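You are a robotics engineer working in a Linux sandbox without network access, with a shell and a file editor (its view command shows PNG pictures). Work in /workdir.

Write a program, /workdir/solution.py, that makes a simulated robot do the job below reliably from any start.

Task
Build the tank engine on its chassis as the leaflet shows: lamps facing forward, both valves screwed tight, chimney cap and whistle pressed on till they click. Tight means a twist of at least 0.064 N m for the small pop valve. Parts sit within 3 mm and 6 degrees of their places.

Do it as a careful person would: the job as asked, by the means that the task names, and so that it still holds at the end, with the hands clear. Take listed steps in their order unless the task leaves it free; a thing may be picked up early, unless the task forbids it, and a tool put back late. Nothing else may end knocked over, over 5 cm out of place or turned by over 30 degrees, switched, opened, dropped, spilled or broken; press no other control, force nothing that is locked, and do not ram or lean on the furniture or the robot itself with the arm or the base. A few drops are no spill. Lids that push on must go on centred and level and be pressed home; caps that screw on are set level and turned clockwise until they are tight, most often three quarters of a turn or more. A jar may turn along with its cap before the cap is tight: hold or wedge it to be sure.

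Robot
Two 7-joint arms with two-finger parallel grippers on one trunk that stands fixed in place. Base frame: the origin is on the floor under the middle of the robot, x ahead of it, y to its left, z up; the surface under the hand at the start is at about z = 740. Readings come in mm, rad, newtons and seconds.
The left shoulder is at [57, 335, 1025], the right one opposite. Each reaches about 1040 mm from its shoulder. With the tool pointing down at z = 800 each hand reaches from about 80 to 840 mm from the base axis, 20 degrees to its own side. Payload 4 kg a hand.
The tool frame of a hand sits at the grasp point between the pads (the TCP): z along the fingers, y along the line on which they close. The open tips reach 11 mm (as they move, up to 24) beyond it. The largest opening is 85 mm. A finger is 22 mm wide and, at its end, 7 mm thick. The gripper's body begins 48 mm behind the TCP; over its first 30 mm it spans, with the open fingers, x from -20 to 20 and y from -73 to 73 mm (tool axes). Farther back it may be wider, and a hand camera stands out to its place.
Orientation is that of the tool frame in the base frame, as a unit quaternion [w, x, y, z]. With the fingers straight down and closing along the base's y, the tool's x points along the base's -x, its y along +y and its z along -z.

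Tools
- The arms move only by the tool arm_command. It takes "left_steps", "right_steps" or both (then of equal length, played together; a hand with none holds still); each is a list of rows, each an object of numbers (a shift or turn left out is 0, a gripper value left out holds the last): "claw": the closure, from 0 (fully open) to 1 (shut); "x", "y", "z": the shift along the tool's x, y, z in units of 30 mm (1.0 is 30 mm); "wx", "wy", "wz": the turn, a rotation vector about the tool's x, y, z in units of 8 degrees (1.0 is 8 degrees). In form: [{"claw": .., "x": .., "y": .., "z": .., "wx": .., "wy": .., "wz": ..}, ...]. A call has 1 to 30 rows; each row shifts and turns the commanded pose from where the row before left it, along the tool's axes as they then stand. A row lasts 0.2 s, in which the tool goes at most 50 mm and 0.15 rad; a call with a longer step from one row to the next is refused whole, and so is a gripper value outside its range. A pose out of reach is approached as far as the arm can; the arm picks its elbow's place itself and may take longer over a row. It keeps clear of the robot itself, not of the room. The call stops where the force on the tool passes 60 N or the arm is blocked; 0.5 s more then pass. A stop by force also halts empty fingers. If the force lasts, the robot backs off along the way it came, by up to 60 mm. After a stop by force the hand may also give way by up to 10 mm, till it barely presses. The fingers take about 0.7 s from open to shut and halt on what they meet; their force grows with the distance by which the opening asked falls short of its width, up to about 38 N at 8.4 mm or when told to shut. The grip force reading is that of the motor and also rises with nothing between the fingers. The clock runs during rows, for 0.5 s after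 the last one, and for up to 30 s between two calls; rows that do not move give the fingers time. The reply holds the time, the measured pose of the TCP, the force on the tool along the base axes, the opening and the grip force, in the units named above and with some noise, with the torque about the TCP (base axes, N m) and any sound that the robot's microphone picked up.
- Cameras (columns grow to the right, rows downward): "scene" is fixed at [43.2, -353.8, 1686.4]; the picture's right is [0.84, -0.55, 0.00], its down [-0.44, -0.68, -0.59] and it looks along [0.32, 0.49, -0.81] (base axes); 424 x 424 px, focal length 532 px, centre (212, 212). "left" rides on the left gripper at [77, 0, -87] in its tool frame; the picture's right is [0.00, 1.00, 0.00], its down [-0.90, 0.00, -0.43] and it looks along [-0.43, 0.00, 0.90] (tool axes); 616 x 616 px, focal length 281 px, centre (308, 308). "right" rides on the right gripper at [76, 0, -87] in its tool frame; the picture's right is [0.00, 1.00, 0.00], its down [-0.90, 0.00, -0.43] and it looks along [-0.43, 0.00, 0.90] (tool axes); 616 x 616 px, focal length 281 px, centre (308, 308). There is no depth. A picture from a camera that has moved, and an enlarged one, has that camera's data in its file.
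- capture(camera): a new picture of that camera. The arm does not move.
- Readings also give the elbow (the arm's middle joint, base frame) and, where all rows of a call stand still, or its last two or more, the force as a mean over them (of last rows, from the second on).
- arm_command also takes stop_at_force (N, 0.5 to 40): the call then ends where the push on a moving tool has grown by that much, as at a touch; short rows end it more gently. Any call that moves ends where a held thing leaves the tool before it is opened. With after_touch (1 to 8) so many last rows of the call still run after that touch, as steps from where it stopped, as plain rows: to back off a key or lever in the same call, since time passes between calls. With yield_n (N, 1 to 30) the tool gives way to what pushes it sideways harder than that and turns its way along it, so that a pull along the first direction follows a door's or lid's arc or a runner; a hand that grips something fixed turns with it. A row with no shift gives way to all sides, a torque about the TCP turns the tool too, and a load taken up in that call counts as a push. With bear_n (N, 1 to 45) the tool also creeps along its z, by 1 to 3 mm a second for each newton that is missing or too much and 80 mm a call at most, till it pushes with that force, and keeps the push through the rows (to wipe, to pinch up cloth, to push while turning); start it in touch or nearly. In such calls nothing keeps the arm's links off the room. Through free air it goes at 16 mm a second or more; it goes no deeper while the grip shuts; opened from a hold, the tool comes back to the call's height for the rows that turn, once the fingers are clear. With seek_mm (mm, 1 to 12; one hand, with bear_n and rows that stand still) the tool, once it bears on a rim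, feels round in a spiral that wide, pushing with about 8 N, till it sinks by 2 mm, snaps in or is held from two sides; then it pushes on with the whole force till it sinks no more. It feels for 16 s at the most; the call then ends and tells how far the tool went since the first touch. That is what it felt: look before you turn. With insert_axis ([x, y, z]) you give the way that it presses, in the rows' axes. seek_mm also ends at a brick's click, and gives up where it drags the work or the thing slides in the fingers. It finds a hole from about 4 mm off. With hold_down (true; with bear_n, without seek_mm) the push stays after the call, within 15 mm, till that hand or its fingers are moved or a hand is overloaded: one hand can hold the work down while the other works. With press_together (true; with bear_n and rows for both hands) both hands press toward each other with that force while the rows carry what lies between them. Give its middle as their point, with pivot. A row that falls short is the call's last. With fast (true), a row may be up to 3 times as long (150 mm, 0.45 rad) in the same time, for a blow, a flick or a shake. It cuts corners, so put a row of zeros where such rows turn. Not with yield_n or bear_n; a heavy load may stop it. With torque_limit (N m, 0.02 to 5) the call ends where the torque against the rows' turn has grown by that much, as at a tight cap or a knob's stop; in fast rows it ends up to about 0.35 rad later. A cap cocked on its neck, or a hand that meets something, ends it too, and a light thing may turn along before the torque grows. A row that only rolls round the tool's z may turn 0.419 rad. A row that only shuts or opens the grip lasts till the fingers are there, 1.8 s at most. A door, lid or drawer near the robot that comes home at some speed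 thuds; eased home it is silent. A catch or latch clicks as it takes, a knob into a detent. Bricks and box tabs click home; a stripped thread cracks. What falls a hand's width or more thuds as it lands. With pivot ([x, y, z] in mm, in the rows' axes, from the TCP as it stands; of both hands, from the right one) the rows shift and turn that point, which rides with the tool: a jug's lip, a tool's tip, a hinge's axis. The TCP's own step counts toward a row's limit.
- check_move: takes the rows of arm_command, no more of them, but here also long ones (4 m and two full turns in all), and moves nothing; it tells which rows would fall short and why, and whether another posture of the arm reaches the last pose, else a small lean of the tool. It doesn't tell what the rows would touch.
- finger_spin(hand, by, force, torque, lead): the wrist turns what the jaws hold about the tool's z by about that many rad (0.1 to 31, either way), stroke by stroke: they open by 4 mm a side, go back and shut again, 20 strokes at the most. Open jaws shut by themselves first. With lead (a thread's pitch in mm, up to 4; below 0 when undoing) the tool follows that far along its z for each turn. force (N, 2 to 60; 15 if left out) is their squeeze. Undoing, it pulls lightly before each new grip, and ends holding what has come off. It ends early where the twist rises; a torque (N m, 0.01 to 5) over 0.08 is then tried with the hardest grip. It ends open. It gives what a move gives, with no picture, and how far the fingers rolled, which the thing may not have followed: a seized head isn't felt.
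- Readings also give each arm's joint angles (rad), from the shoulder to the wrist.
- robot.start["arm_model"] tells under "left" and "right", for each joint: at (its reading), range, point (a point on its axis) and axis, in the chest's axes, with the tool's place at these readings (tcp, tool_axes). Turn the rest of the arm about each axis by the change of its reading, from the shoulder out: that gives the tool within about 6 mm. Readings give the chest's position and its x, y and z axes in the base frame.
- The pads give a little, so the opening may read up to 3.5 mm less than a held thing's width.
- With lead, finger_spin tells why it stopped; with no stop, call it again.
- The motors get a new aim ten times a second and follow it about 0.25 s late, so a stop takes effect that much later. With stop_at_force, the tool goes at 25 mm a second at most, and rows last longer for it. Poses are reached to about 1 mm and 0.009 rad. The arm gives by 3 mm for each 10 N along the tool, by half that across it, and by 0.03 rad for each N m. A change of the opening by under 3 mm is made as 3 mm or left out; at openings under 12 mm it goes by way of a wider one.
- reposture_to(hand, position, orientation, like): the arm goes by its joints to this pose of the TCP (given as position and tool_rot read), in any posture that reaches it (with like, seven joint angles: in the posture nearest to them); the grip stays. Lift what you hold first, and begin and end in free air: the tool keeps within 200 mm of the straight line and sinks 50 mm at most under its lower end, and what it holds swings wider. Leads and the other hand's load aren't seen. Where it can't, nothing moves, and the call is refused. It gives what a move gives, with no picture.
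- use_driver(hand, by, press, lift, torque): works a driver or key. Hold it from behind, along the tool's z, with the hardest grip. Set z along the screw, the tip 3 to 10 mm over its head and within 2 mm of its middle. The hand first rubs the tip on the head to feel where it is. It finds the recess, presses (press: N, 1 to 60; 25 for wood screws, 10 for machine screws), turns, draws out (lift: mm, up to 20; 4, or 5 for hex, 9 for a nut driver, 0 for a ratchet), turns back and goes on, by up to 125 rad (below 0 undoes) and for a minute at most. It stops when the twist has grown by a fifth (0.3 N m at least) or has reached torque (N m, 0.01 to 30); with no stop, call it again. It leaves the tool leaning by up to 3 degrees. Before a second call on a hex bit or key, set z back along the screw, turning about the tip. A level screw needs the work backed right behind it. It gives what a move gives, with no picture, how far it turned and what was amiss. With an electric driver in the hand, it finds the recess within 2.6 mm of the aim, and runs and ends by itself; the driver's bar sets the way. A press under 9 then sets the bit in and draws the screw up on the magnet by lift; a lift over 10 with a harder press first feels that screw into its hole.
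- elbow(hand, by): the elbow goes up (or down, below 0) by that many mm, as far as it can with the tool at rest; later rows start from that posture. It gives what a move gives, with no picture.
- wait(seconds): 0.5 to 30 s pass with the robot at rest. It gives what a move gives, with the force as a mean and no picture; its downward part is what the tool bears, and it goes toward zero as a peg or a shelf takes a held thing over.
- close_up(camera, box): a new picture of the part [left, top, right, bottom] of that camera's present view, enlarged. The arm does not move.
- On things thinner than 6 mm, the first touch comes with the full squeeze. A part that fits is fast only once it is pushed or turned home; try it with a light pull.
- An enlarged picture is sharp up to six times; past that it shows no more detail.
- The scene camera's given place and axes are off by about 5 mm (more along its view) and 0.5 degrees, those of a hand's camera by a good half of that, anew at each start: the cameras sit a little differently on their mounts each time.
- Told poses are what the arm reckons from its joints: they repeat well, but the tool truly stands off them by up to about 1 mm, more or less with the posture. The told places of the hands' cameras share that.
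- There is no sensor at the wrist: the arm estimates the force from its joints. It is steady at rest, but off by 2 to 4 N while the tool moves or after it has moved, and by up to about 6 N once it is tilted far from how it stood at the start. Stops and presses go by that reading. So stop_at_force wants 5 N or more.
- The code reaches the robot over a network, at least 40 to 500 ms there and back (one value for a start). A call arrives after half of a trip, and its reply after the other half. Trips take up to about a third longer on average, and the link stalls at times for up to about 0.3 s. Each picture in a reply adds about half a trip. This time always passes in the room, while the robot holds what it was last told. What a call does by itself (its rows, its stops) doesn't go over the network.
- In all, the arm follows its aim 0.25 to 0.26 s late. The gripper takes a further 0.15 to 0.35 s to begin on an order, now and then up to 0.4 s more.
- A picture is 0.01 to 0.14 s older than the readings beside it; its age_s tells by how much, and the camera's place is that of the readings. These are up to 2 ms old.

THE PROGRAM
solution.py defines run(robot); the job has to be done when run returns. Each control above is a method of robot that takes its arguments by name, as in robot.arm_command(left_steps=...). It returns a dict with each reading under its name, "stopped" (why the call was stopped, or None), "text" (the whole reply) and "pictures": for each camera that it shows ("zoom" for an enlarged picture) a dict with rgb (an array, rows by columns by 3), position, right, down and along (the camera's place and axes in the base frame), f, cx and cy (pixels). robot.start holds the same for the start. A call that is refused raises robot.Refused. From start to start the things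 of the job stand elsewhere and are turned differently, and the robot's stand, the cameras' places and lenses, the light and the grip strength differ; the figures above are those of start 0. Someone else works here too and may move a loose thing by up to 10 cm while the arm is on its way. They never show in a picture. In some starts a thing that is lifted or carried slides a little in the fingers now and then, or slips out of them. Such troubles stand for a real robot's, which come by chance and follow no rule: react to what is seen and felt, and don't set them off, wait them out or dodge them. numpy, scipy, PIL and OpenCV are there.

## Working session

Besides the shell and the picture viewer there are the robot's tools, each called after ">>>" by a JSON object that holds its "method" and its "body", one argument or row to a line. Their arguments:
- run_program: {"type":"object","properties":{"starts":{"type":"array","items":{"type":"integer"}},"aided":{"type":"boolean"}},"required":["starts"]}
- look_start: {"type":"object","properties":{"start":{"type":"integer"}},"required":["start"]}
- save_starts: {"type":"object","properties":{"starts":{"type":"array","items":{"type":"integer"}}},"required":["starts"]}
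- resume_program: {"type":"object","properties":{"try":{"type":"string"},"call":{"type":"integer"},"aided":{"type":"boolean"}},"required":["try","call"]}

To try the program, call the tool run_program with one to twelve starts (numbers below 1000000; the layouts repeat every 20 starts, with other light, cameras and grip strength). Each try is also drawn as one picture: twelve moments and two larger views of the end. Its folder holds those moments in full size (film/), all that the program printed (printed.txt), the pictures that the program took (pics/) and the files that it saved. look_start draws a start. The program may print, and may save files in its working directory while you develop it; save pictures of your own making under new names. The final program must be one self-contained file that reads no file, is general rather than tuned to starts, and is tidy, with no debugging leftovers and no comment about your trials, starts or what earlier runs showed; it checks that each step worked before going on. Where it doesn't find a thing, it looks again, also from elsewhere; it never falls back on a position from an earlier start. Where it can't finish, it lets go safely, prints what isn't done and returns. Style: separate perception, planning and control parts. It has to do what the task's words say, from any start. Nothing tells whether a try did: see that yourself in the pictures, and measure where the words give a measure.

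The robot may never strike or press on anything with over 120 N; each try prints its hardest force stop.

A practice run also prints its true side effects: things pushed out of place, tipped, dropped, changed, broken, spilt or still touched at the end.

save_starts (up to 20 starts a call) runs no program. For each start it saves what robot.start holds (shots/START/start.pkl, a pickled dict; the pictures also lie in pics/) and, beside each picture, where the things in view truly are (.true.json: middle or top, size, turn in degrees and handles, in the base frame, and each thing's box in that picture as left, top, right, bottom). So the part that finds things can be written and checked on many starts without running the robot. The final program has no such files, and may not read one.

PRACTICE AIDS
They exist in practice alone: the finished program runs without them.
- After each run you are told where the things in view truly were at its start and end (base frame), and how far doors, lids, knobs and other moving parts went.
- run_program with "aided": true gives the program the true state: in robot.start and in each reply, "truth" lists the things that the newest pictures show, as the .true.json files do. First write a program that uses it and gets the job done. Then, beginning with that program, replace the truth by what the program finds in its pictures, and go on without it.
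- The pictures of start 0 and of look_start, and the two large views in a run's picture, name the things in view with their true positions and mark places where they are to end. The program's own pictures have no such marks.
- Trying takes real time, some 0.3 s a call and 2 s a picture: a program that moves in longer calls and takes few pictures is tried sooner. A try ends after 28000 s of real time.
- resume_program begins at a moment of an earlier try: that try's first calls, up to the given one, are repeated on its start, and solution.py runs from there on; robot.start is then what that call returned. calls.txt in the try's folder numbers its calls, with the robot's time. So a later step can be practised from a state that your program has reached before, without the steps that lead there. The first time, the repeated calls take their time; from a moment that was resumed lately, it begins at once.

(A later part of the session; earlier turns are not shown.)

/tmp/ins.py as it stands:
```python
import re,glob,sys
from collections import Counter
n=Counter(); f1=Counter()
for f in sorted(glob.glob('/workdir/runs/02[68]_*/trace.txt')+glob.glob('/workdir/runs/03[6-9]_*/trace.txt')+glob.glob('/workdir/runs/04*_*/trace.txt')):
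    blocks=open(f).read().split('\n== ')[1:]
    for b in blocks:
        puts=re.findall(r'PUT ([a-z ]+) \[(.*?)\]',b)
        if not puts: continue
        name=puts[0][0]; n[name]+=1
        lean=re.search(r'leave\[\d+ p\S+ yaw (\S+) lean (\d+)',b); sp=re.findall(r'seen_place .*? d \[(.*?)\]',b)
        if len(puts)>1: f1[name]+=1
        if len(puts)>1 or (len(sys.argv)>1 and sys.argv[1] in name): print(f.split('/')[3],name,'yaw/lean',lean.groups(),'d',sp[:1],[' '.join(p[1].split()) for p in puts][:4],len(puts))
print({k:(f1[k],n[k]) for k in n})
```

```bash
cd /workdir; cat src/b_kit.py; sed -n 285,335p src/d_planning.py
```

```text
# ======================================================================================
# The kit and the hand
# ======================================================================================

WOOD, TABLE, GREEN, BLACK, BRASS, COPPER, WHITE, RED, GREY, STEEL, BEECH, BROWN, PAPER, ROUGH = range(14)  # ROUGH: no clean edges
ALONG_X = turn(Y, 90)
BOARD_TOP, TABLE_TOP, FOOTPLATE = 749.0, 739.0, 73.0

# Two opposite faces that the fingers can hold: the axis between them, their distance, and the
# middle and half size of the patch that the pads may touch. The penalty ranks the choices.
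Pinch = namedtuple('Pinch', 'axis width middle half penalty', defaults=[0.0])


@dataclass(frozen=True, eq=False)
class Kind:
    """A sort of part. Its frame has the origin in the middle of its foot and x toward the engine's front."""
    name: str
    mesh: Mesh
    pinches: tuple = ()
    folds: int = 1          # how often it repeats in a turn about z; 0 for a round part
    count: int = 1
    standing: bool = True   # whether it can stand upright on a flat surface


def chassis_mesh():
    def pad(x, y, half_x, half_y):
        rings = [rectangle(half_x - inset, half_y - inset, z) for inset, z in [(3.5, FOOTPLATE), (3.5, 76), (5.3, 80)]]
        return moved(shift(x, y), loft(rings + [rectangle(0, 0, 80)], [BLACK, GREY, WHITE], closed=False))

    pads = [pad(-145, 0, 22, 54), pad(-93, 0, 28, 54), pad(-42, 0, 20, 26), pad(84, 0, 9, 16), pad(126, 0, 22, 22)]
    for side in (-1, 1):
        pads += [pad(0, 42 * side, 62, 13), pad(116, 44 * side, 12, 9), pad(162, 42 * side, 7, 7)]
    buffers = [block(8, 7, 53, 67, ROUGH, x, y) for x in (-178, 178) for y in (-34, 34)]
    return Mesh(block(170.7, 55.9, 70, FOOTPLATE, BLACK), block(170, 53, 9, 70, ROUGH), block(186.5, 62, 0, 9, BROWN),
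                *buffers, *pads)


def tank_mesh():
    lining = loft([rectangle(62 - inset, 20 - inset, z) for inset, z in [(5.2, 13.48), (5.2, 13.5), (8.1, 13.5), (8.1, 13.48)]], GREEN, closed=False)
    return Mesh(block(62, 12.8, 0, 40, GREEN, radius=1.2, socket=8), *[moved(shift(z=20) @ turn(X, a), lining) for a in (90, -90)],
                moved(shift(44), lathe([(6, 40), (6, 44.5), (4.8, 47), (0, 47)], BRASS)))


def boiler_mesh():
    profile, colours = [(0, -81.5)], []
    for band in (-80, -43, 1.4, 46.2, 80):
        profile += [(27.1, band - 1.6), (27.1, band + 1.6)]
        colours += [GREEN, BRASS]
    barrel = moved(shift(z=46) @ ALONG_X, lathe(profile + [(0, 81.5)], colours + [GREEN], 32))
    bush = lathe([(7.8, 70), (7.8, 82), (4.6, 82), (4.0, 81), (4.0, 74), (0, 74)], [COPPER] * 3 + [ROUGH] * 2)
    core = lathe([(17, 66), (17, 74), (9.9, 74), (9.9, 88), (7.8, 92), (0, 92)], [GREEN] * 2 + [COPPER] * 3)
    return Mesh(barrel, block(20, 26, 0, 42, GREEN, x=-61.5, socket=8), block(9, 16, 0, 26, BLACK, x=64.5, socket=8),
                moved(shift(-62.5), bush), moved(shift(-22.5), bush), moved(shift(26), core))


def smokebox_mesh():
    drum = lathe([(0, -24), (29, -24), (29, 23), (25.5, 23), (24.5, 24), (0, 28)], [BLACK] * 3 + [STEEL] * 2, 32)
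    dart = lathe([(1.8, 26), (1.8, 33), (0, 33)], STEEL, 12)
    peg = lathe([(13, 70), (13, 76), (6, 76), (6, 83.6), (4.6, 86), (0, 86)], [BLACK] * 2 + [STEEL] * 3)
    return Mesh(block(22, 22, 0, 30, BLACK, socket=8), *[moved(shift(z=46) @ ALONG_X, skin) for skin in (drum, dart)], peg)


def walls(half_x, half_y, height, floor):
    """A box with an open top, and without a floor if that is at zero."""
    profile = [(3, 8)] * (floor > 0) + [(3, 0), (0, 0), (0, height), (3, height), (3, floor)]
    return loft([rectangle(half_x - inset, half_y - inset, z) for inset, z in profile], GREEN, closed=floor > 0)


def cab_mesh():
    ring = lathe([(11, 28), (11, 28.6), (8.5, 28.6), (8.5, 28)], BRASS)
    pane = rectangle(14.7, 16.5, 0, 4)
    window = loft([pane * 0 + 50.9 * Z, pane + 50.9 * Z, pane + 54.1 * Z, pane * 0 + 54.1 * Z], [ROUGH, GREEN, ROUGH], closed=False)
    return Mesh(walls(28, 54, 88, 0), *[moved(turn(Z, a) @ shift(0, y, 70) @ ALONG_X, ring) for a in (0, 180) for y in (-36, 36)],
                *[moved(shift(z=62.5) @ turn(X, a), window) for a in (90, -90)])


def roof_mesh():
    arc = [(y, 18.9 - 9.2 * (y / 57) ** 2) for y in np.linspace(-57, 57, 9)]
    shell = loft([[(30, y, 8), (-30, y, 8), (-30, y, z), (30, y, z)] for y, z in arc], GREY)
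    spigot = lathe([(6.6, 18), (6.6, 19.9), (2.45, 19.9), (2.45, 26.9), (1.85, 27.7), (0, 27.7)], BRASS)
    return Mesh(shell, block(24.5, 50.5, 0, 8, ROUGH), block(12, 11, 17, 29, GREY, x=-10), moved(shift(20), spigot))


def lamp_mesh():
    knob = lathe([(2.7, 18.7), (2.7, 21), (4.5, 21.5), (2.5, 22.7), (0, 23.1)], BLACK, 12)
    lens = lathe([(5.5, 7), (5.5, 9), (4.3, 9), (2.6, 9.9), (0, 10.3)], [BRASS] * 2 + [RED] * 2)
    return Mesh(block(7.1, 7.1, 0.8, 18.7, WHITE, radius=1, socket=8), knob, moved(shift(z=11.2) @ ALONG_X, lens))


def turned_pinch(radius, z0, z1, penalty=0.0):
    return Pinch(1, 2 * radius, (0, 0, (z0 + z1) / 2), (0, 0, (z1 - z0) / 2), penalty)


def box_pinches(half_x, half_y, z0, z1, x=0.0, penalties=(0, 0, 12)):
    half = np.array([half_x, half_y, (z1 - z0) / 2])
    return tuple(Pinch(axis, 2 * half[axis], (x, 0, (z0 + z1) / 2), tuple(half), penalties[axis])
                 for axis in range(3) if half[axis] < 38 and penalties[axis] is not None)


def end_pinch(length, radius):
    return Pinch(2, length, (0, 0, length / 2), (radius, radius, 0), 14)


BOARD = Kind('board', Mesh(block(165, 400, 0, 9.98, WOOD), block(10, 55, 9.98, BOARD_TOP - TABLE_TOP, PAPER, x=-151)))
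CARD = Kind('leaflet', Mesh(moved(turn(Y, 30) @ shift(1), block(1, 211, 0, 301, PAPER))))
CHASSIS = Kind('chassis', chassis_mesh())
RACK = Kind('rack', Mesh(block(42.6, 13.1, 0, 10, BEECH), *[moved(shift(x), lathe([(4.7, 10.02), (0, 10.02)], BROWN))
                                                           for x in (-22.5, 22.5)]), folds=2)
TANK = Kind('side tank', tank_mesh(), box_pinches(62, 13, 0, 40, penalties=(None, 0, 12)), count=2)
BOILER = Kind('boiler', boiler_mesh(), (Pinch(1, 54, (-5, 0, 46), (22, 0, 0)), Pinch(0, 20, (26, 0, 82), (0, 0, 6), 25)))
SMOKEBOX = Kind('smokebox', smokebox_mesh(), (Pinch(1, 58, (0, 0, 46), (22, 0, 0)), Pinch(0, 50, (1, 0, 46), (0, 15, 15), 12)))
VALVE = Kind('valve', Mesh(lathe([(0, 0), (3, 0), (3.7, 0.7), (3.7, 8)], BRASS), rod(8.15, 8, 20.05, BRASS, 6),
                           lathe([(5.45, 20.05), (4.45, 23.15), (5.45, 29.05), (1.1, 29.05), (1.1, 33.05), (0, 33.05)], BRASS)),
             (turned_pinch(8.1, 8, 20), end_pinch(33, 1)), folds=0, count=2, standing=False)
LID = Kind('filler lid', Mesh(lathe([(0, 8), (6.5, 8), (6.5, 0), (8.95, 0), (8.95, 10), (7, 11.2), (3.5, 11.8), (0, 12)], BRASS)),
           (turned_pinch(9, 0, 10), end_pinch(12, 6)), folds=0, count=2)
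DOME = Kind('dome cover', Mesh(lathe([(0, 19), (10.5, 19), (10.5, 0), (17.05, 0), (17.05, 0.8), (14.45, 5.5), (14.45, 19.8),
                                      (13.7, 23.6), (11.7, 27), (8.5, 29.8), (4.5, 31.5), (0, 32.1)], BRASS)),
            (turned_pinch(14.5, 5, 20),), folds=0)
CHIMNEY = Kind('chimney', Mesh(lathe([(0, 11), (6.5, 11), (6.5, 0), (13.05, 0), (13.05, 0.4), (10.05, 5.3), (10.05, 29.9), (7, 29.9),
                                      (7, 34.8), (6, 36), (4.95, 36), (4.95, 24), (0, 24)], [ROUGH] * 2 + [BLACK] * 8 + [ROUGH] * 2)),
               (turned_pinch(10, 5, 30), end_pinch(36, 5)), folds=0)
CAP = Kind('chimney cap', Mesh(lathe([(7.2, 0), (10.15, 0), (10.15, 5.8), (12.55, 8.5), (10.05, 10.45), (10.05, 12.25), (7.2, 12.25),
                                      (7.2, 0)], COPPER)),
           (turned_pinch(12.5, 5, 11), end_pinch(12, 9)), folds=0)
BUNKER = Kind('bunker', Mesh(walls(22, 54, 50, 43)), box_pinches(22, 54, 0, 50), folds=2)
COAL = Kind('coal', Mesh(block(18.4, 50.4, 0, 6, BLACK), block(10, 35, 6, 19, ROUGH)),
            box_pinches(10, 35, 6, 19, penalties=(0, 10, None)) + box_pinches(18.4, 50.4, 0, 6, penalties=(10, None, None)), folds=2)
CAB = Kind('cab', cab_mesh(), box_pinches(28, 54, 0, 88), folds=2)
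ROOF = Kind('roof', roof_mesh(), box_pinches(12, 11, 19, 29, -10, (4, 0, None)) + box_pinches(30, 40, 8, 15, 0, (6, None, None)))
WHISTLE = Kind('whistle', Mesh(lathe([(0, 7), (2.75, 7), (2.75, 0), (6.45, 0), (6.45, 7.05), (3.5, 7.05), (3.5, 10), (6.1, 10),
                                      (6.1, 21.05), (3.55, 23.65), (1.5, 23.65), (1.5, 26.05), (0, 26.05)], [ROUGH] * 2 + [BRASS] * 10)),
               (turned_pinch(6.3, 1, 21), end_pinch(26, 1.5)), folds=0)
LAMP = Kind('lamp', lamp_mesh(), box_pinches(7, 7, 0, 19, penalties=(None, 0, None)) + (Pinch(0, 16, (1, 0, 11), (0, 5, 5), 8),), count=2)
SANDBOX = Kind('sandbox', Mesh(block(12.1, 9.1, 0.6, 18.7, GREEN, radius=1.2, socket=8),
                               lathe([(5, 18.7), (5, 21.5), (4.5, 22), (0, 22)], BRASS)),
               box_pinches(12, 9, 0, 19, penalties=(0, 0, None)), folds=2, count=2)
LOOSE_KINDS = (BOILER, CAB, BUNKER, TANK, SMOKEBOX, ROOF, COAL, RACK, CHIMNEY, DOME, SANDBOX, CAP, LAMP, VALVE, WHISTLE, LID)

# A place on the engine: what goes there, on which earlier place, where on it, over what depth the two engage, how the part
# is made fast, how far short of home the fingers may have to let it go, and how far forward it keeps to pass its neighbour.
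Seat = namedtuple('Seat', 'name kind on at depth joint drop berth', defaults=['loose', 0.0, 0.0])
CROWNS = {CAP: 10.5, WHISTLE: 21.3}     # the heights at which the fingertips bear on the parts that click
LEAFLET = (
    Seat('left side tank', TANK, 'chassis', (0, 42, FOOTPLATE), 7),
    Seat('right side tank', TANK, 'chassis', (0, -42, FOOTPLATE), 7),
    Seat('boiler', BOILER, 'chassis', (19.5, 0, FOOTPLATE), 7, drop=5.0),
    Seat('smokebox', SMOKEBOX, 'chassis', (126, 0, FOOTPLATE), 7, berth=3.0),
    Seat('rear valve', VALVE, 'boiler', (-62.5, 0, 74), 8, 'screw', 4.2),
    Seat('front valve', VALVE, 'boiler', (-22.5, 0, 74), 8, 'screw', 4.2),
    Seat('left filler lid', LID, 'left side tank', (44, 0, 40), 7),
    Seat('right filler lid', LID, 'right side tank', (44, 0, 40), 7),
    Seat('dome cover', DOME, 'boiler', (26, 0, 74), 18),
    Seat('chimney', CHIMNEY, 'smokebox', (0, 0, 76), 10),
    Seat('chimney cap', CAP, 'chimney', (0, 0, 30), 6, 'click'),
    Seat('bunker', BUNKER, 'chassis', (-145, 0, FOOTPLATE), 7),
    Seat('coal', COAL, 'bunker', (0, 0, 43), 7),
    Seat('cab', CAB, 'chassis', (-93, 0, FOOTPLATE), 7),
    Seat('roof', ROOF, 'cab', (0, 0, 80), 8),
    Seat('whistle', WHISTLE, 'roof', (20, 0, 19.9), 8, 'click'),
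    Seat('left lamp', LAMP, 'chassis', (162, 42, FOOTPLATE), 7),
    Seat('right lamp', LAMP, 'chassis', (162, -42, FOOTPLATE), 7),
    Seat('left sandbox', SANDBOX, 'chassis', (116, 44, FOOTPLATE), 7),
    Seat('right sandbox', SANDBOX, 'chassis', (116, -44, FOOTPLATE), 7),
)

FULL_GAP = 85.0
VALVE_FLATS = 14.1
DOWN = pose(np.diag([-1.0, 1.0, -1.0]))


def finger_tip(gap):
    """How far the fingers reach beyond the TCP at this opening."""
    return math.sqrt(57.5 ** 2 - (gap / 2 - 5.7) ** 2) - 33


@lru_cache(maxsize=None)
def hand_pieces(inner, outer):
    """The hand as six-sided convex pieces in the tool frame, its fingers swept from one opening to the other."""
    def piece(*sections):
        return loft([[(x1, y1, z), (x0, y1, z), (x0, y0, z), (x1, y0, z)] for z, x0, x1, y0, y1 in sections], BLACK)

    a, b, tip, high = inner / 2, outer / 2, max(finger_tip(inner), finger_tip(outer)), finger_tip(outer)
    finger = [piece((high - 38, -11, 11, a, b + 7.5), (tip, -11, 11, a, b + 7.5)),
              piece((high - 45, -13.5, 13.5, a + 1, b + 31), (high - 3, -7.5, 7.5, a + 6, b + 13.5)),
              piece((-80, -19.5, 19.5, 6, 72), (tip - 39, -19.5, 19.5, a + 0.5, b + 30))]
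    body = [piece((-80, -38, 38, -42, 42), (-50, -21, 21, -17, 17)), piece((-360, -47, 47, -47, 47), (-80, -38, 38, -44, 44)),
            piece((-112, -62, -30, -22, 22), (-68, -62, -30, -22, 22)), piece((-180, 30, 88, -47, 47), (-143, 30, 88, -47, 47))]
    camera = piece((-125, 40, 103, -17, 17), (-78, 60, 96, -17, 17))
    return finger + [moved(turn(Z, 180), skin) for skin in finger] + body + [camera]


@lru_cache(maxsize=None)
def finger_mesh(gap):
    """The part of the hand that its own camera sees."""
    return Mesh(*hand_pieces(gap, gap)[:8])


@dataclass(eq=False)
class Thing:
    kind: Kind
    pose: np.ndarray
    seat: Seat = None       # where on the engine it has been put
    fast: bool = False      # whether it has been seen or felt to be home there
    lost: bool = False      # whether it has failed to show at this pose
    stopovers: int = 0      # how often it has been set down on its way
    presses: int = 0        # how often it has been pressed down to its seat
    fallen: bool = False    # whether it may have tumbled since it was laid out

    @property
    def middle(self):
        return apply(self.pose, self.kind.mesh.middle)

    @property
    def body(self):
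        return self.kind.mesh, self.pose


def hand_points(gap):
    return hand_mesh(round(gap), round(gap)).surface(14.0)[0]


def levels_over(path, heights, points):
    """Heights for the poses of a way that clear everything in one arch without steep slopes."""
    level = path[:, 2, 3] + heights.lift_for(points, path, 16)
    top = level.argmax()
    level = np.concatenate([np.maximum.accumulate(level[:top]), np.maximum.accumulate(level[top:][::-1])[::-1]])
    return (level[None] - 0.7 * np.linalg.norm(path[:, None, :2, 3] - path[None, :, :2, 3], axis=2)).max(1)


def route(side, start, end, roll, heights, points):
    """Ways for the tool from start to end, as lists of legs: straight up, across over everything, straight down.

    They bow out forward where the wrist would come too near the shoulder.
    The way on which the last joint, now at `roll`, keeps further from its stops comes first. The other counts if it may be possible.
    """
    ways = []
    for long_way in (False, True):
        path = blend(start, end, np.linspace(0, 1, 41), long_way)
        path[:, 2, 3] = levels_over(path, heights, points)
        wrists = path[:, :3, 3] - WRIST_TO_TCP * path[:, :3, 2] - SHOULDERS[side]
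        cramped = np.sqrt(np.maximum(320 ** 2 - wrists[:, 2] ** 2, 150 ** 2)) - np.linalg.norm(wrists[:, :2], axis=1)
        if cramped[8:-8].max() > 0:
            path[:, 0, 3] += min(cramped[8:-8].max(), 200) * np.sin(np.linspace(0, np.pi, 41)) ** 0.7
            path[:, 2, 3] = levels_over(path, heights, points)
        rolls = np.unwrap(arm_shape(side, path)[2], period=360)
        rolls += 360 * round((roll - rolls[0]) / 360)
        ways.append((abs(rolls[-1]), [[path[0]], list(path[1:]), [end]]))
    ways.sort(key=lambda way: way[0])
    return [legs for final_roll, legs in ways if final_roll < 200 or legs is ways[0][1]]


Grips = namedtuple('Grips', 'poses widths costs')


@lru_cache(maxsize=None)
def grips(kind):
    """The ways to hold a part, as tool poses in its frame, with a cost for how poorly each holds."""
    found, heft = [], max(0.3, kind.mesh.radius / 120)
    for pinch in kind.pinches:
        axis, half = np.eye(3)[pinch.axis], np.array(pinch.half, float) * (1 - np.eye(3)[pinch.axis])
        ticks = [np.linspace(-h, h, int(min(h * 1.4, 40)) * 2 + 1) for h in half]
        patch = np.stack(np.meshgrid(*ticks), -1).reshape(-1, 3) + pinch.middle
        size = min(2 * np.linalg.norm(half), 16)
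        signs = (1, -1) if kind.folds == 1 or pinch.axis == 2 else (1,)
        leans = [0] if kind.folds == 0 and pinch.axis == 2 else range(0, 360, 15)
        for sign, lean in itertools.product(signs, leans):
```

```bash
cd /workdir; grep -n "" runs/037_start32/trace.txt | sed -n 1,125p | cut -c1-190
```

```text
1:== [0] rear valve  call 174
2:  plan valve left cost 49 w 16.2 take[6 p4.0 yaw -167 lean 0] leave[37 p4.0 yaw 90 lean 90] tip [6.0 0.0 19.6] to [516 243 917] 4.3s
3:   #176 arm_ r n17  t300 [336.1 -555.0 1074.4] F [1 0 0] q[-1.0 0.1 -0.3 1.6 0.0 1.4 0.6] g 66.0 0.0  
4:   #180 arm_ l n18  t305 [616.7 87.2 856.5] F [-1 -1 -0] q[0.5 0.9 0.3 1.1 -0.2 1.2 -0.5] g 24.1 0.1  
5:   #181 arm_ l n8 stop=8.0 t308 [617.0 87.8 818.4] F [1 -1 0] q g 24.1 0.0  
6:  fine valve s0.92 g0.95 m1.40
7:  read valve [598.9 82.8 755.9] yaw 13 tilt 90 s0.92 g0.95 m1.40 
8:  fit[0] confirm valve [0] at [598.8 82.8 755.8] d [-0.1 -0.0 -0.1] [-0.0 -0.0 0.0] sup 0.90 n651 
9:   #183 arm_ l n1  t310 [617.0 87.8 818.6] F [1 -1 0] q g 24.1 0.0  
10:   #184 arm_ l n8 stop=8.0 t312 [617.4 87.6 787.5] F [0 -1 1] q g 24.1 0.1  
11:   #185 arm_ l n2 stop=8.0 t314 [617.9 87.3 780.3] F [1 -1 2] q g 24.1 0.0  
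12:   #186 arm_ l n2 stop=8.0 t315 [618.1 86.9 774.7] F [2 -0 0] q g 24.1 0.1  
13:  fine valve s0.93 g0.70 m1.28
14:  fit[1] confirm valve [1] at [599.0 83.0 755.8] d [-0.1 -0.0 -0.1] [-0.0 -0.1 0.0] sup 0.91 n636 
15:   #188 arm_ l n1  t317 [618.2 87.0 774.9] F [1 0 1] q g 16.0 29.8  
16:   #190 arm_ l n24  t324 [514.7 262.0 957.0] F [2 -0 1] q[-0.9 1.2 -0.7 1.6 -0.7 1.4 2.4] g 16.0 29.5  
17:  fit[2] fitted valve [2] at [515.9 242.8 937.6] d [1.2 -0.3 0.0] [-0.4 0.3 0.2] sup 0.80 n415 
18:  fit[3] seen_place boiler [2] at [514.7 180.7 822.2] d [-0.9 0.3 0.1] [-0.0 0.0 -0.3] sup 0.30 n139 
19:   #192 arm_ l n1  t325 [513.8 262.0 957.5] F [2 -0 0] q g 16.0 29.7  
20:   #193 arm_ l n5 stop=8.0 t327 [514.0 262.0 940.9] F [2 0 0] q g 16.0 29.9  
21:   #194 arm_ l n3 stop=8.0 t328 [514.0 261.9 932.1] F [2 0 1] q g 16.0 30.0  
22:   #195 arm_ l n2 stop=8.0 t330 [514.4 262.7 927.1] F [2 -1 1] q g 16.0 29.7  
23:   #196 arm_ l n9 stop=8.0 t331 [514.5 263.0 927.2] F [2 -0 1] q g 16.0 29.5 row 4: TOUCH 
24:   #197 arm_ l n9 stop=14.0 t334 [513.9 261.8 923.0] F [2 0 1] q g 16.0 29.3 row 8: TOUCH 
25:**   PUT rear valve [-0.1 -0.5  7.2]
26:   #198 arm_ l n2  t335 [513.1 262.3 936.4] F [3 -0 -1] q g 16.0 29.9  
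27:   #199 arm_ l n1  t336 [513.9 261.5 936.4] F [4 1 -0] q g 16.0 29.6  
28:   #200 arm_ l n2 stop=8.0 t337 [514.0 261.5 932.4] F [3 -1 0] q g 16.0 30.0  
29:   #201 arm_ l n2 stop=8.0 t338 [513.5 261.4 926.6] F [3 -1 0] q g 16.0 29.9  
30:   #202 arm_ l n8 stop=8.0 t340 [514.1 260.7 923.1] F [2 1 1] q g 16.0 29.4 row 5: TOUCH 
31:**   PUT rear valve [ 0.1 -1.6  7.3]
32:   #203 arm_ l n2  t341 [514.4 261.1 936.6] F [3 1 -0] q g 16.0 29.5  
33:   #204 arm_ l n1  t342 [513.8 263.8 936.3] F [2 0 1] q g 16.0 30.1  
34:   #205 arm_ l n2 stop=8.0 t344 [513.8 263.6 933.0] F [4 -1 2] q g 16.0 29.9  
35:   #206 arm_ l n2 stop=8.0 t345 [513.9 263.9 927.3] F [2 -1 2] q g 16.0 29.5  
36:   #207 arm_ l n9 stop=8.0 t346 [513.8 263.9 927.2] F [4 0 1] q g 16.0 29.8 row 4: TOUCH 
37:   #208 arm_ l n9 stop=14.0 t348 [514.1 263.6 926.7] F [3 0 1] q g 16.0 29.7 row 5: TOUCH 
38:**   PUT rear valve [ 0.1  1.3 10.9]
39:   #209 arm_ l n2  t349 [514.2 263.6 937.0] F [3 -0 -1] q g 16.0 29.5  
40:   #210 arm_ l n3  t351 [513.8 261.8 953.4] F [3 0 -1] q g 16.0 29.7  
41:  fit[4] fitted valve [3] at [514.2 243.8 933.7] d [0.4 0.8 -0.1] [3.2 0.0 0.5] sup 0.86 n480 
42:  fit[5] seen_place boiler [3] at [514.2 180.6 822.2] d [-1.4 0.2 0.2] [-0.1 -0.0 -0.3] sup 0.30 n143 
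43:   #212 arm_ l n2  t353 [514.5 262.7 953.6] F [2 -0 -0] q g 16.0 29.5  
44:   #213 arm_ l n4 stop=8.0 t354 [514.5 262.2 939.8] F [3 -0 -0] q g 16.0 30.0  
45:   #214 arm_ l n3 stop=8.0 t356 [514.3 262.5 931.6] F [3 0 0] q g 16.0 29.6  
46:   #215 arm_ l n2 stop=8.0 t357 [514.6 262.5 926.3] F [3 -0 -0] q g 16.0 29.8  
47:   #216 arm_ l n9 stop=8.0 t359 [513.9 261.9 921.4] F [2 -1 1] q g 16.0 29.8 row 7: TOUCH 
48:**   PUT rear valve [-0.4 -0.4  6.6]
49:   #217 arm_ l n2  t360 [514.1 261.4 935.9] F [2 -0 0] q g 16.0 30.1  
50:   #218 arm_ l n1  t361 [515.2 260.1 936.5] F [2 0 -1] q g 16.0 29.7  
51:   #219 arm_ l n2 stop=8.0 t363 [514.4 260.0 931.9] F [3 -1 0] q g 16.0 29.9  
52:   #220 arm_ l n2 stop=8.0 t364 [514.5 260.2 926.0] F [2 -0 -0] q g 16.0 29.4  
53:   #221 arm_ l n9 stop=8.0 t366 [514.5 260.7 921.6] F [4 2 1] q g 16.0 29.7 row 5: TOUCH 
54:**   PUT rear valve [ 0.2 -1.6  6.8]
55:   #222 arm_ l n2  t367 [514.8 259.9 936.5] F [2 -0 0] q g 16.0 29.8  
56:   #223 arm_ l n1  t368 [513.9 263.8 936.2] F [3 1 -1] q g 16.0 30.0  
57:   #224 arm_ l n2 stop=8.0 t369 [514.0 264.0 932.1] F [3 -0 2] q g 16.0 29.9  
58:   #225 arm_ l n2 stop=8.0 t370 [514.5 264.4 925.7] F [2 0 1] q g 16.0 29.8  
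59:   #226 arm_ l n8 stop=8.0 t372 [514.5 264.8 925.4] F [3 -0 3] q g 16.0 30.0 row 3: TOUCH 
60:   #227 arm_ l n8 stop=14.0 t374 [514.6 264.6 925.3] F [4 -0 1] q g 16.0 29.5 row 5: TOUCH 
61:**   PUT rear valve [ 0.3  2.3 10.5]
62:   #228 arm_ l n2  t375 [514.5 264.3 935.3] F [1 -0 -1] q g 16.0 29.7  
63:   #229 arm_ l n3  t377 [514.4 262.6 952.7] F [3 -1 -1] q g 16.0 30.0  
64:  fit[6] fitted valve [4] at [514.7 244.0 933.9] d [0.5 1.3 -0.3] [5.1 0.2 0.7] sup 0.75 n477 
65:  fit[7] seen_place boiler [4] at [515.1 180.0 822.2] d [-0.5 -0.4 0.1] [-0.0 0.0 -0.1] sup 0.28 n131 
66:   #231 arm_ l n1  t378 [515.4 261.6 952.4] F [2 -0 -0] q g 16.0 29.4  
67:   #232 arm_ l n4 stop=8.0 t380 [515.5 261.6 939.2] F [2 0 1] q g 16.0 29.1  
68:   #233 arm_ l n2 stop=8.0 t381 [515.3 261.7 931.4] F [3 0 0] q g 16.0 29.6  
69:   #234 arm_ l n2 stop=8.0 t382 [515.3 261.9 925.4] F [3 0 0] q g 16.0 29.3  
70:   #235 arm_ l n9 stop=8.0 t384 [514.4 261.3 920.8] F [2 0 2] q g 16.0 30.1 row 6: TOUCH 
71:**   PUT rear valve [-0.6 -0.5  6.5]
72:   #236 arm_ l n2  t386 [514.8 261.6 935.6] F [2 1 -1] q g 16.0 28.8  
73:   #237 arm_ l n1  t386 [515.6 260.5 935.6] F [4 -0 -1] q g 16.0 29.0  
74:   #238 arm_ l n2 stop=8.0 t388 [515.3 260.6 931.2] F [3 -1 0] q g 16.0 29.4  
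75:   #239 arm_ l n2 stop=8.0 t389 [515.2 260.6 925.3] F [3 0 -1] q g 16.0 29.5  
76:   #240 arm_ l n9 stop=8.0 t391 [514.5 261.2 920.8] F [2 -1 2] q g 16.0 29.3 row 5: TOUCH 
77:**   PUT rear valve [-0.5 -0.6  6.5]
78:   #241 arm_ l n2  t392 [515.1 259.7 936.1] F [2 -2 -0] q g 16.0 29.2  
79:   #242 arm_ l n1  t393 [516.0 262.1 935.4] F [2 -1 0] q g 16.0 29.7  
80:   #243 arm_ l n2 stop=8.0 t394 [515.8 262.0 931.2] F [3 -0 1] q g 16.0 29.7  
81:   #244 arm_ l n2 stop=8.0 t396 [514.7 263.2 925.0] F [1 1 0] q g 16.0 29.2  
82:   #245 arm_ l n8 stop=8.0 t397 [514.8 263.4 924.9] F [1 1 1] q g 16.0 29.1 row 4: TOUCH 
83:   #246 arm_ l n8 stop=14.0 t399 [515.0 263.1 924.7] F [2 -1 0] q g 16.0 29.1 row 6: TOUCH 
84:**   PUT rear valve [-0.   1.3 10.4]
85:   #247 arm_ l n2  t400 [515.0 263.3 935.3] F [3 1 -2] q g 16.0 28.9  
86:** the rear valve does not go into its place
87:   #249 arm_ l n22  t406 [617.4 89.0 852.5] F [1 -1 1] q[0.6 0.8 0.4 1.3 -0.3 1.0 -0.5] g 16.0 29.4  
88:   #250 arm_ l n8 stop=8.0 t408 [618.2 88.4 813.4] F [2 -1 2] q g 16.0 29.0  
89:  fit[8] fitted valve [5] at [601.1 83.8 794.9] d [0.2 -0.3 2.0] [-1.4 6.0 0.0] sup 0.66 n421 
90:   #252 arm_ l n1  t410 [616.5 86.8 813.2] F [1 -0 1] q g 16.0 28.9  
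91:   #253 arm_ l n6 stop=8.0 t412 [615.9 86.8 792.9] F [1 -1 1] q g 16.0 29.0  
92:   #254 arm_ l n3 stop=8.0 t413 [616.0 86.9 785.0] F [1 -1 1] q g 16.0 29.2  
93:   #255 arm_ l n2 stop=8.0 t414 [615.4 87.7 778.6] F [1 -2 -0] q g 16.0 29.4  
94:   #256 arm_ l n5 stop=8.0 t417 [615.3 86.5 775.3] F [2 -2 1] q g 15.6 28.9 row 5: TOUCH 
95:   #257 arm_ l n1  t418 [615.4 86.4 775.3] F [2 -2 1] q g 24.1 0.1  
96:   #258 arm_ l n3  t419 [615.5 87.5 826.4] F [0 1 -1] q g 24.4 0.1  
97:   #260 arm_ l n2  t421 [615.4 87.1 853.2] F [1 -1 1] q g 24.1 0.0  
98:   #261 arm_ l n16  t425 [533.9 422.7 966.2] F [1 -1 1] q[-0.5 0.6 -0.2 1.3 -0.2 1.4 2.1] g 84.8 0.0  
99:   #264 arm_ l n7  t428 [426.2 397.3 965.2] F [3 -1 2] q[-0.6 0.2 -0.1 2.0 -0.4 1.0 1.7] g 84.8 0.0  
100:   #267 arm_ l n17  t434 [441.9 116.6 965.0] F [1 -2 0] q[1.3 0.5 0.8 1.6 0.0 1.1 -1.7] g 84.8 0.1  
101:  fit[9] seen_place chassis [6, 7, 8] at [514.5 199.2 748.9] d [-1.3 -0.8 -0.1] [-0.2 -0.0 0.5] sup 0.34 n710 
102:  fit[10] measure side tank [6, 7, 8] at [555.1 197.3 824.2] d [-1.3 -2.2 2.2] [-2.4 -0.5 -0.2] sup 0.39 n257 
103:  pres astray side tank 0.85
104:  fit[12] measure boiler [8] at [516.4 180.4 820.7] d [0.6 0.5 -1.0] [-0.2 0.1 -0.1] sup 0.74 n333 
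105:  pres astray boiler 1.14
106:  fit[13] seen_place chassis [6, 7, 8] at [514.5 199.2 748.9] d [-1.4 -0.8 -0.2] [-0.2 0.0 0.4] sup 0.34 n710 
107:  fit[14] measure side tank [6, 7, 8] at [472.6 199.1 824.2] d [0.2 -0.1 2.4] [-2.0 -1.2 0.5] sup 0.37 n923 
108:  pres astray side tank 0.84
109:  fit[15] doubt valve [6] at [597.5 81.6 756.2] d [-1.2 -0.6 -0.1] [-0.2 -1.3 -0.7] sup 0.14 n120 
110:  pres doubt valve 0.49
111:  fit[19] tilted_fit valve [8, 7, 6] at [515.6 239.7 898.7] d [-0.2 -3.1 2.6] [-10.0 -2.9 8.3] sup 0.28 n759 
112:  fit[20] tilted_fit valve [8] at [515.5 202.0 894.2] d [-0.1 -0.9 -1.9] [-5.7 5.2 -5.4] sup 0.30 n274 
113:  fit[21] scrutiny valve [6] at [594.9 82.8 755.8] d [-0.1 0.3 -0.3] [0.2 -0.4 -0.1] sup 0.46 n134 
114:  fit[22] scrutiny valve [7] at [594.9 82.6 756.1] d [0.0 0.0 0.0] [0.0 0.0 0.0] sup 0.00 n0 
115:  fit[23] scrutiny valve [8] at [594.8 82.6 755.9] d [-0.1 -0.0 -0.1] [-0.3 -0.2 0.0] sup 0.41 n51 
116:  fit[24] scrutiny valve [6] at [623.5 87.2 756.4] d [-0.2 -0.1 0.2] [-0.0 -0.6 0.1] sup 0.22 n139 
117:  fit[25] scrutiny valve [7] at [623.8 87.3 756.2] d [0.0 0.0 0.0] [0.0 0.0 0.0] sup 0.00 n0 
118:  fit[26] scrutiny valve [8] at [624.3 87.4 756.4] d [0.6 0.1 0.2] [0.0 0.1 0.1] sup 0.46 n47 
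119:  READ valve [611.1 85.9 756.1] yaw 12 up [-1.00 -0.00 0.00] s0.43 g0.61 M0.66 
120:  fit[27] tilted_fit valve [8, 7, 6] at [515.6 239.7 898.7] d [-0.2 -3.1 2.6] [-10.0 -2.9 8.3] sup 0.28 n759 
121:  fit[28] tilted_fit valve [8] at [515.5 202.0 894.2] d [-0.1 -0.9 -1.9] [-5.7 5.2 -5.4] sup 0.30 n274 
122:  fit[29] tilted_fit valve [8] at [571.9 106.9 860.4] d [0.4 -9.7 0.0] [-13.0 -1.2 -8.6] sup 0.44 n48 
123:  fit[30] tilted_fit valve [8] at [562.7 105.3 871.0] d [2.0 -2.1 1.2] [-2.6 -4.4 2.6] sup 0.42 n53 
124:  fit[31] tilted_fit valve [8] at [548.6 103.5 876.8] d [1.6 -1.8 -2.0] [-3.2 -9.4 4.8] sup 0.31 n67 
125:  fit[32] tilted_fit valve [8] at [540.0 108.5 875.5] d [-1.3 1.5 0.2] [8.3 4.2 -13.2] sup 0.51 n65 
```

```bash
cd /workdir; python /tmp/ins.py valve
```

```text
026_start11 rear valve yaw/lean ('120', '30') d ['0.2 1.0 -0.0'] ['-0.3 0.4 3.7'] 1
026_start11 front valve yaw/lean ('-165', '60') d ['0.2 -1.4 -0.0'] ['-0.1 -0.1 3.8'] 1
026_start11 whistle yaw/lean ('-60', '75') d ['1.3 -0.6 -0.0'] ['-0.6 0.1 9.', '0.1 -0.9 2.6'] 2
026_start12 rear valve yaw/lean ('90', '90') d ['-1.5 -0.2 -0.1'] ['0.1 -0.3 3.9'] 1
026_start12 front valve yaw/lean ('-165', '90') d ['-0.1 -1.0 -0.0'] ['-0.5 0.6 4.3'] 1
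026_start12 whistle yaw/lean ('45', '30') d ['0.1 -0.9 -0.2'] ['1.8 1.1 6.', '0.9 0.9 5.6', '-0.1 -0.6 5.8', '-0.3 0.3 7.3'] 5
026_start13 rear valve yaw/lean ('45', '45') d ['-1.2 -1.0 -0.1'] ['-0.1 -0.8 3.7'] 1
026_start13 front valve yaw/lean ('-165', '75') d ['1.5 1.6 -0.0'] ['-0.1 -0.3 4.4'] 1
026_start6 rear valve yaw/lean ('75', '90') d ['0.1 -0.5 -0.1'] ['-0.2 0.2 4.1'] 1
026_start6 front valve yaw/lean ('-165', '60') d ['0.5 0.7 -0.0'] ['-0.4 0.8 27.4', '-0.7 -0.4 5.4'] 2
026_start7 rear valve yaw/lean ('-150', '90') d ['0.2 0.2 -0.0'] ['-0.2 -0.3 4.1'] 1
026_start7 front valve yaw/lean ('0', '30') d ['-0.5 0.2 -0.3'] ['-0.4 0.5 4.'] 1
026_start8 rear valve yaw/lean ('-150', '90') d ['0.3 -0.0 -0.0'] ['-0.3 0.4 3.3'] 1
026_start8 front valve yaw/lean ('120', '30') d ['-0.7 0.1 -0.1'] ['-0.1 -0.5 4.3'] 1
026_start9 rear valve yaw/lean ('-165', '90') d ['0.6 -1.1 -0.0'] ['-0.1 0.3 4.5'] 1
026_start9 front valve yaw/lean ('-165', '90') d ['0.5 -0.9 -0.0'] ['-0.7 -0.3 5.3'] 1
028_start21 rear valve yaw/lean ('-150', '90') d ['2.3 0.6 0.0'] ['0.1 -0.2 10.3', '-1.4 -0.9 6.3'] 2
028_start21 front valve yaw/lean ('45', '45') d ['-0.6 -0.3 -0.1'] ['-0.2 -0.3 4.3'] 1
028_start21 whistle yaw/lean ('-120', '75') d ['1.2 1.4 0.1'] ['0.4 0.3 3.5', '0.6 1.3 2.9'] 2
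028_start22 rear valve yaw/lean ('75', '45') d ['-0.1 -0.1 -0.1'] ['0.4 0.1 4.6'] 1
028_start22 front valve yaw/lean ('45', '45') d ['0.3 1.1 -0.0'] ['-0.3 -0. 8.2', '-0.8 -1.4 4.4'] 2
028_start23 rear valve yaw/lean ('-150', '90') d ['-0.7 -0.4 -0.0'] ['-0.2 0.5 3.7'] 1
028_start23 front valve yaw/lean ('-165', '90') d ['-0.4 -0.4 -0.0'] ['-0.7 -0.1 4.2'] 1
028_start24 rear valve yaw/lean ('-0', '30') d ['-0.9 -0.1 -0.1'] ['-0.2 0.3 3.8'] 1
028_start24 front valve yaw/lean ('-165', '90') d ['0.7 0.7 -0.0'] ['0.4 -0.2 3.9'] 1
028_start50 rear valve yaw/lean ('-30', '75') d ['-0.2 -0.5 -0.0'] ['0.4 0.1 4.5'] 1
028_start50 front valve yaw/lean ('15', '60') d ['0.1 -0.5 -0.0'] ['0.4 0.3 4.5'] 1
028_start54 rear valve yaw/lean ('-150', '90') d ['0.4 0.2 -0.0'] ['0.2 -0.2 3.6'] 1
028_start54 front valve yaw/lean ('-165', '90') d ['0.9 0.5 -0.0'] ['-0.2 0.1 3.8'] 1
028_start55 rear valve yaw/lean ('-165', '90') d ['0.9 -0.6 -0.0'] ['-0.6 0.3 4.4'] 1
028_start55 front valve yaw/lean ('0', '30') d ['0.3 0.9 -0.4'] ['-0.4 0.7 7.2', '1.7 0.1 3.4'] 2
028_start56 rear valve yaw/lean ('-150', '90') d ['1.4 -0.3 -0.0'] ['-0. -0.6 4.9'] 1
028_start56 front valve yaw/lean ('75', '45') d ['0.9 0.6 -0.1'] ['0.3 -0.5 7.6', '-0.3 -1.4 4.1'] 2
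036_start25 rear valve yaw/lean ('-150', '90') d ['0.4 0.5 -0.0'] ['-0.7 0.1 4.8'] 1
036_start25 front valve yaw/lean ('-165', '90') d ['0.1 1.1 -0.0'] ['-0.1 0.1 3.7'] 1
036_start26 rear valve yaw/lean ('75', '90') d ['0.4 -0.6 -0.0'] ['-0.5 -0.2 4.2'] 1
036_start26 front valve yaw/lean ('45', '45') d ['1.0 0.4 -0.1'] ['0.1 -0.3 3.9'] 1
036_start27 rear valve yaw/lean ('-150', '90') d ['0.9 0.2 -0.0'] ['-0.4 0.2 3.8'] 1
036_start27 front valve yaw/lean ('0', '30') d ['0.4 0.8 -0.3'] ['-0.5 0.3 3.8'] 1
036_start28 rear valve yaw/lean ('-150', '90') d ['0.9 -0.4 -0.0'] ['-0.9 -0.2 4.9'] 1
036_start28 front valve yaw/lean ('120', '30') d ['0.8 -0.1 -0.1'] ['-0.4 -0.4 2.5'] 1
036_start29 rear valve yaw/lean ('-165', '90') d ['0.3 -0.4 -0.0'] ['-0.5 -0. 5.5'] 1
036_start29 front valve yaw/lean ('-165', '90') d ['0.7 0.2 -0.0'] ['0.4 0.3 9.3', '-1.8 -0.9 5.3'] 2
036_start31 rear valve yaw/lean ('120', '30') d ['-0.3 -0.4 -0.0'] ['-0.7 0. 3.4'] 1
036_start31 front valve yaw/lean ('-165', '60') d ['-0.1 0.6 -0.0'] ['0.1 -0.1 3.'] 1
036_start32 rear valve yaw/lean ('90', '90') d ['-1.2 -2.4 0.3'] ['-0.5 0.1 10.8', '-0.1 2. 7.', '-0. -1. 10.8', '0.5 0.5 10.8'] 9
036_start32 rear valve yaw/lean ('90', '90') d ['-1.1 -2.3 0.4'] ['-0.4 -0.1 11.2', '-0.2 2.1 7.', '-0.1 -0.9 11.3', '0.1 -0.1 11.4'] 9
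036_start32 rear valve yaw/lean ('90', '90') d ['0.1 0.2 0.2'] ['0.5 -0. 10.5', '-0.3 1.5 6.5', '-0.3 -1.4 10.3', '-0. 0.2 10.2'] 9
036_start32 rear valve yaw/lean ('90', '90') d ['-0.9 -1.0 0.4'] ['-0.1 0. 11.1', '-0. 1.7 7.2', '-0.3 -0.7 11.1', '0. 0.6 11.'] 9
036_start32 rear valve yaw/lean ('90', '90') d ['-0.3 -1.1 0.4'] ['0. -0.2 10.8', '-0.2 2.2 6.8', '-0.1 -1.1 10.7', '-0.1 -0.1 10.7'] 9
036_start32 rear valve yaw/lean ('90', '90') d ['-0.1 -1.2 0.2'] ['-0.3 0.3 10.4', '-0.4 2.1 6.8', '-0.2 -0.4 10.7', '-0.1 1.8 6.7'] 9
036_start32 rear valve yaw/lean ('90', '90') d ['-1.0 -2.2 0.4'] ['0.2 -0.3 10.2', '-0.1 1.6 6.1'] 2
036_start32 front valve yaw/lean ('-165', '90') d ['0.5 1.3 -0.0'] ['-0.6 0.8 4.6'] 1
036_start33 smokebox yaw/lean ('90', '0') d ['0.3 -0.1 0.0'] ['-0.2 -0.1 6.9', '-0.9 0.3 -0.2'] 2
036_start33 rear valve yaw/lean ('105', '45') d ['-0.5 -0.9 -0.0'] ['-0.2 -0.1 4.6'] 1
036_start33 front valve yaw/lean ('-75', '45') d ['0.5 0.4 -0.2'] ['-0.6 -0. 3.3'] 1
037_start32 rear valve yaw/lean ('-150', '90') d ['0.3 -0.8 -0.0'] ['-0. -0.4 4.4'] 1
{'left side tank': (0, 23), 'right side tank': (0, 23), 'boiler': (0, 23), 'smokebox': (1, 23), 'rear valve': (8, 30), 'front valve': (5, 23), 'left filler lid': (0, 23), 'right filler lid': (0, 23), 'dome cover': (0, 23), 'chimney': (0, 23), 'chimney cap': (0, 23), 'bunker': (0, 23), 'coal': (0, 22), 'cab': (0, 23), 'roof': (0, 23), 'whistle': (3, 23), 'left lamp': (0, 23), 'right lamp': (0, 23), 'left sandbox': (0, 23), 'right sandbox': (0, 23)}
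```

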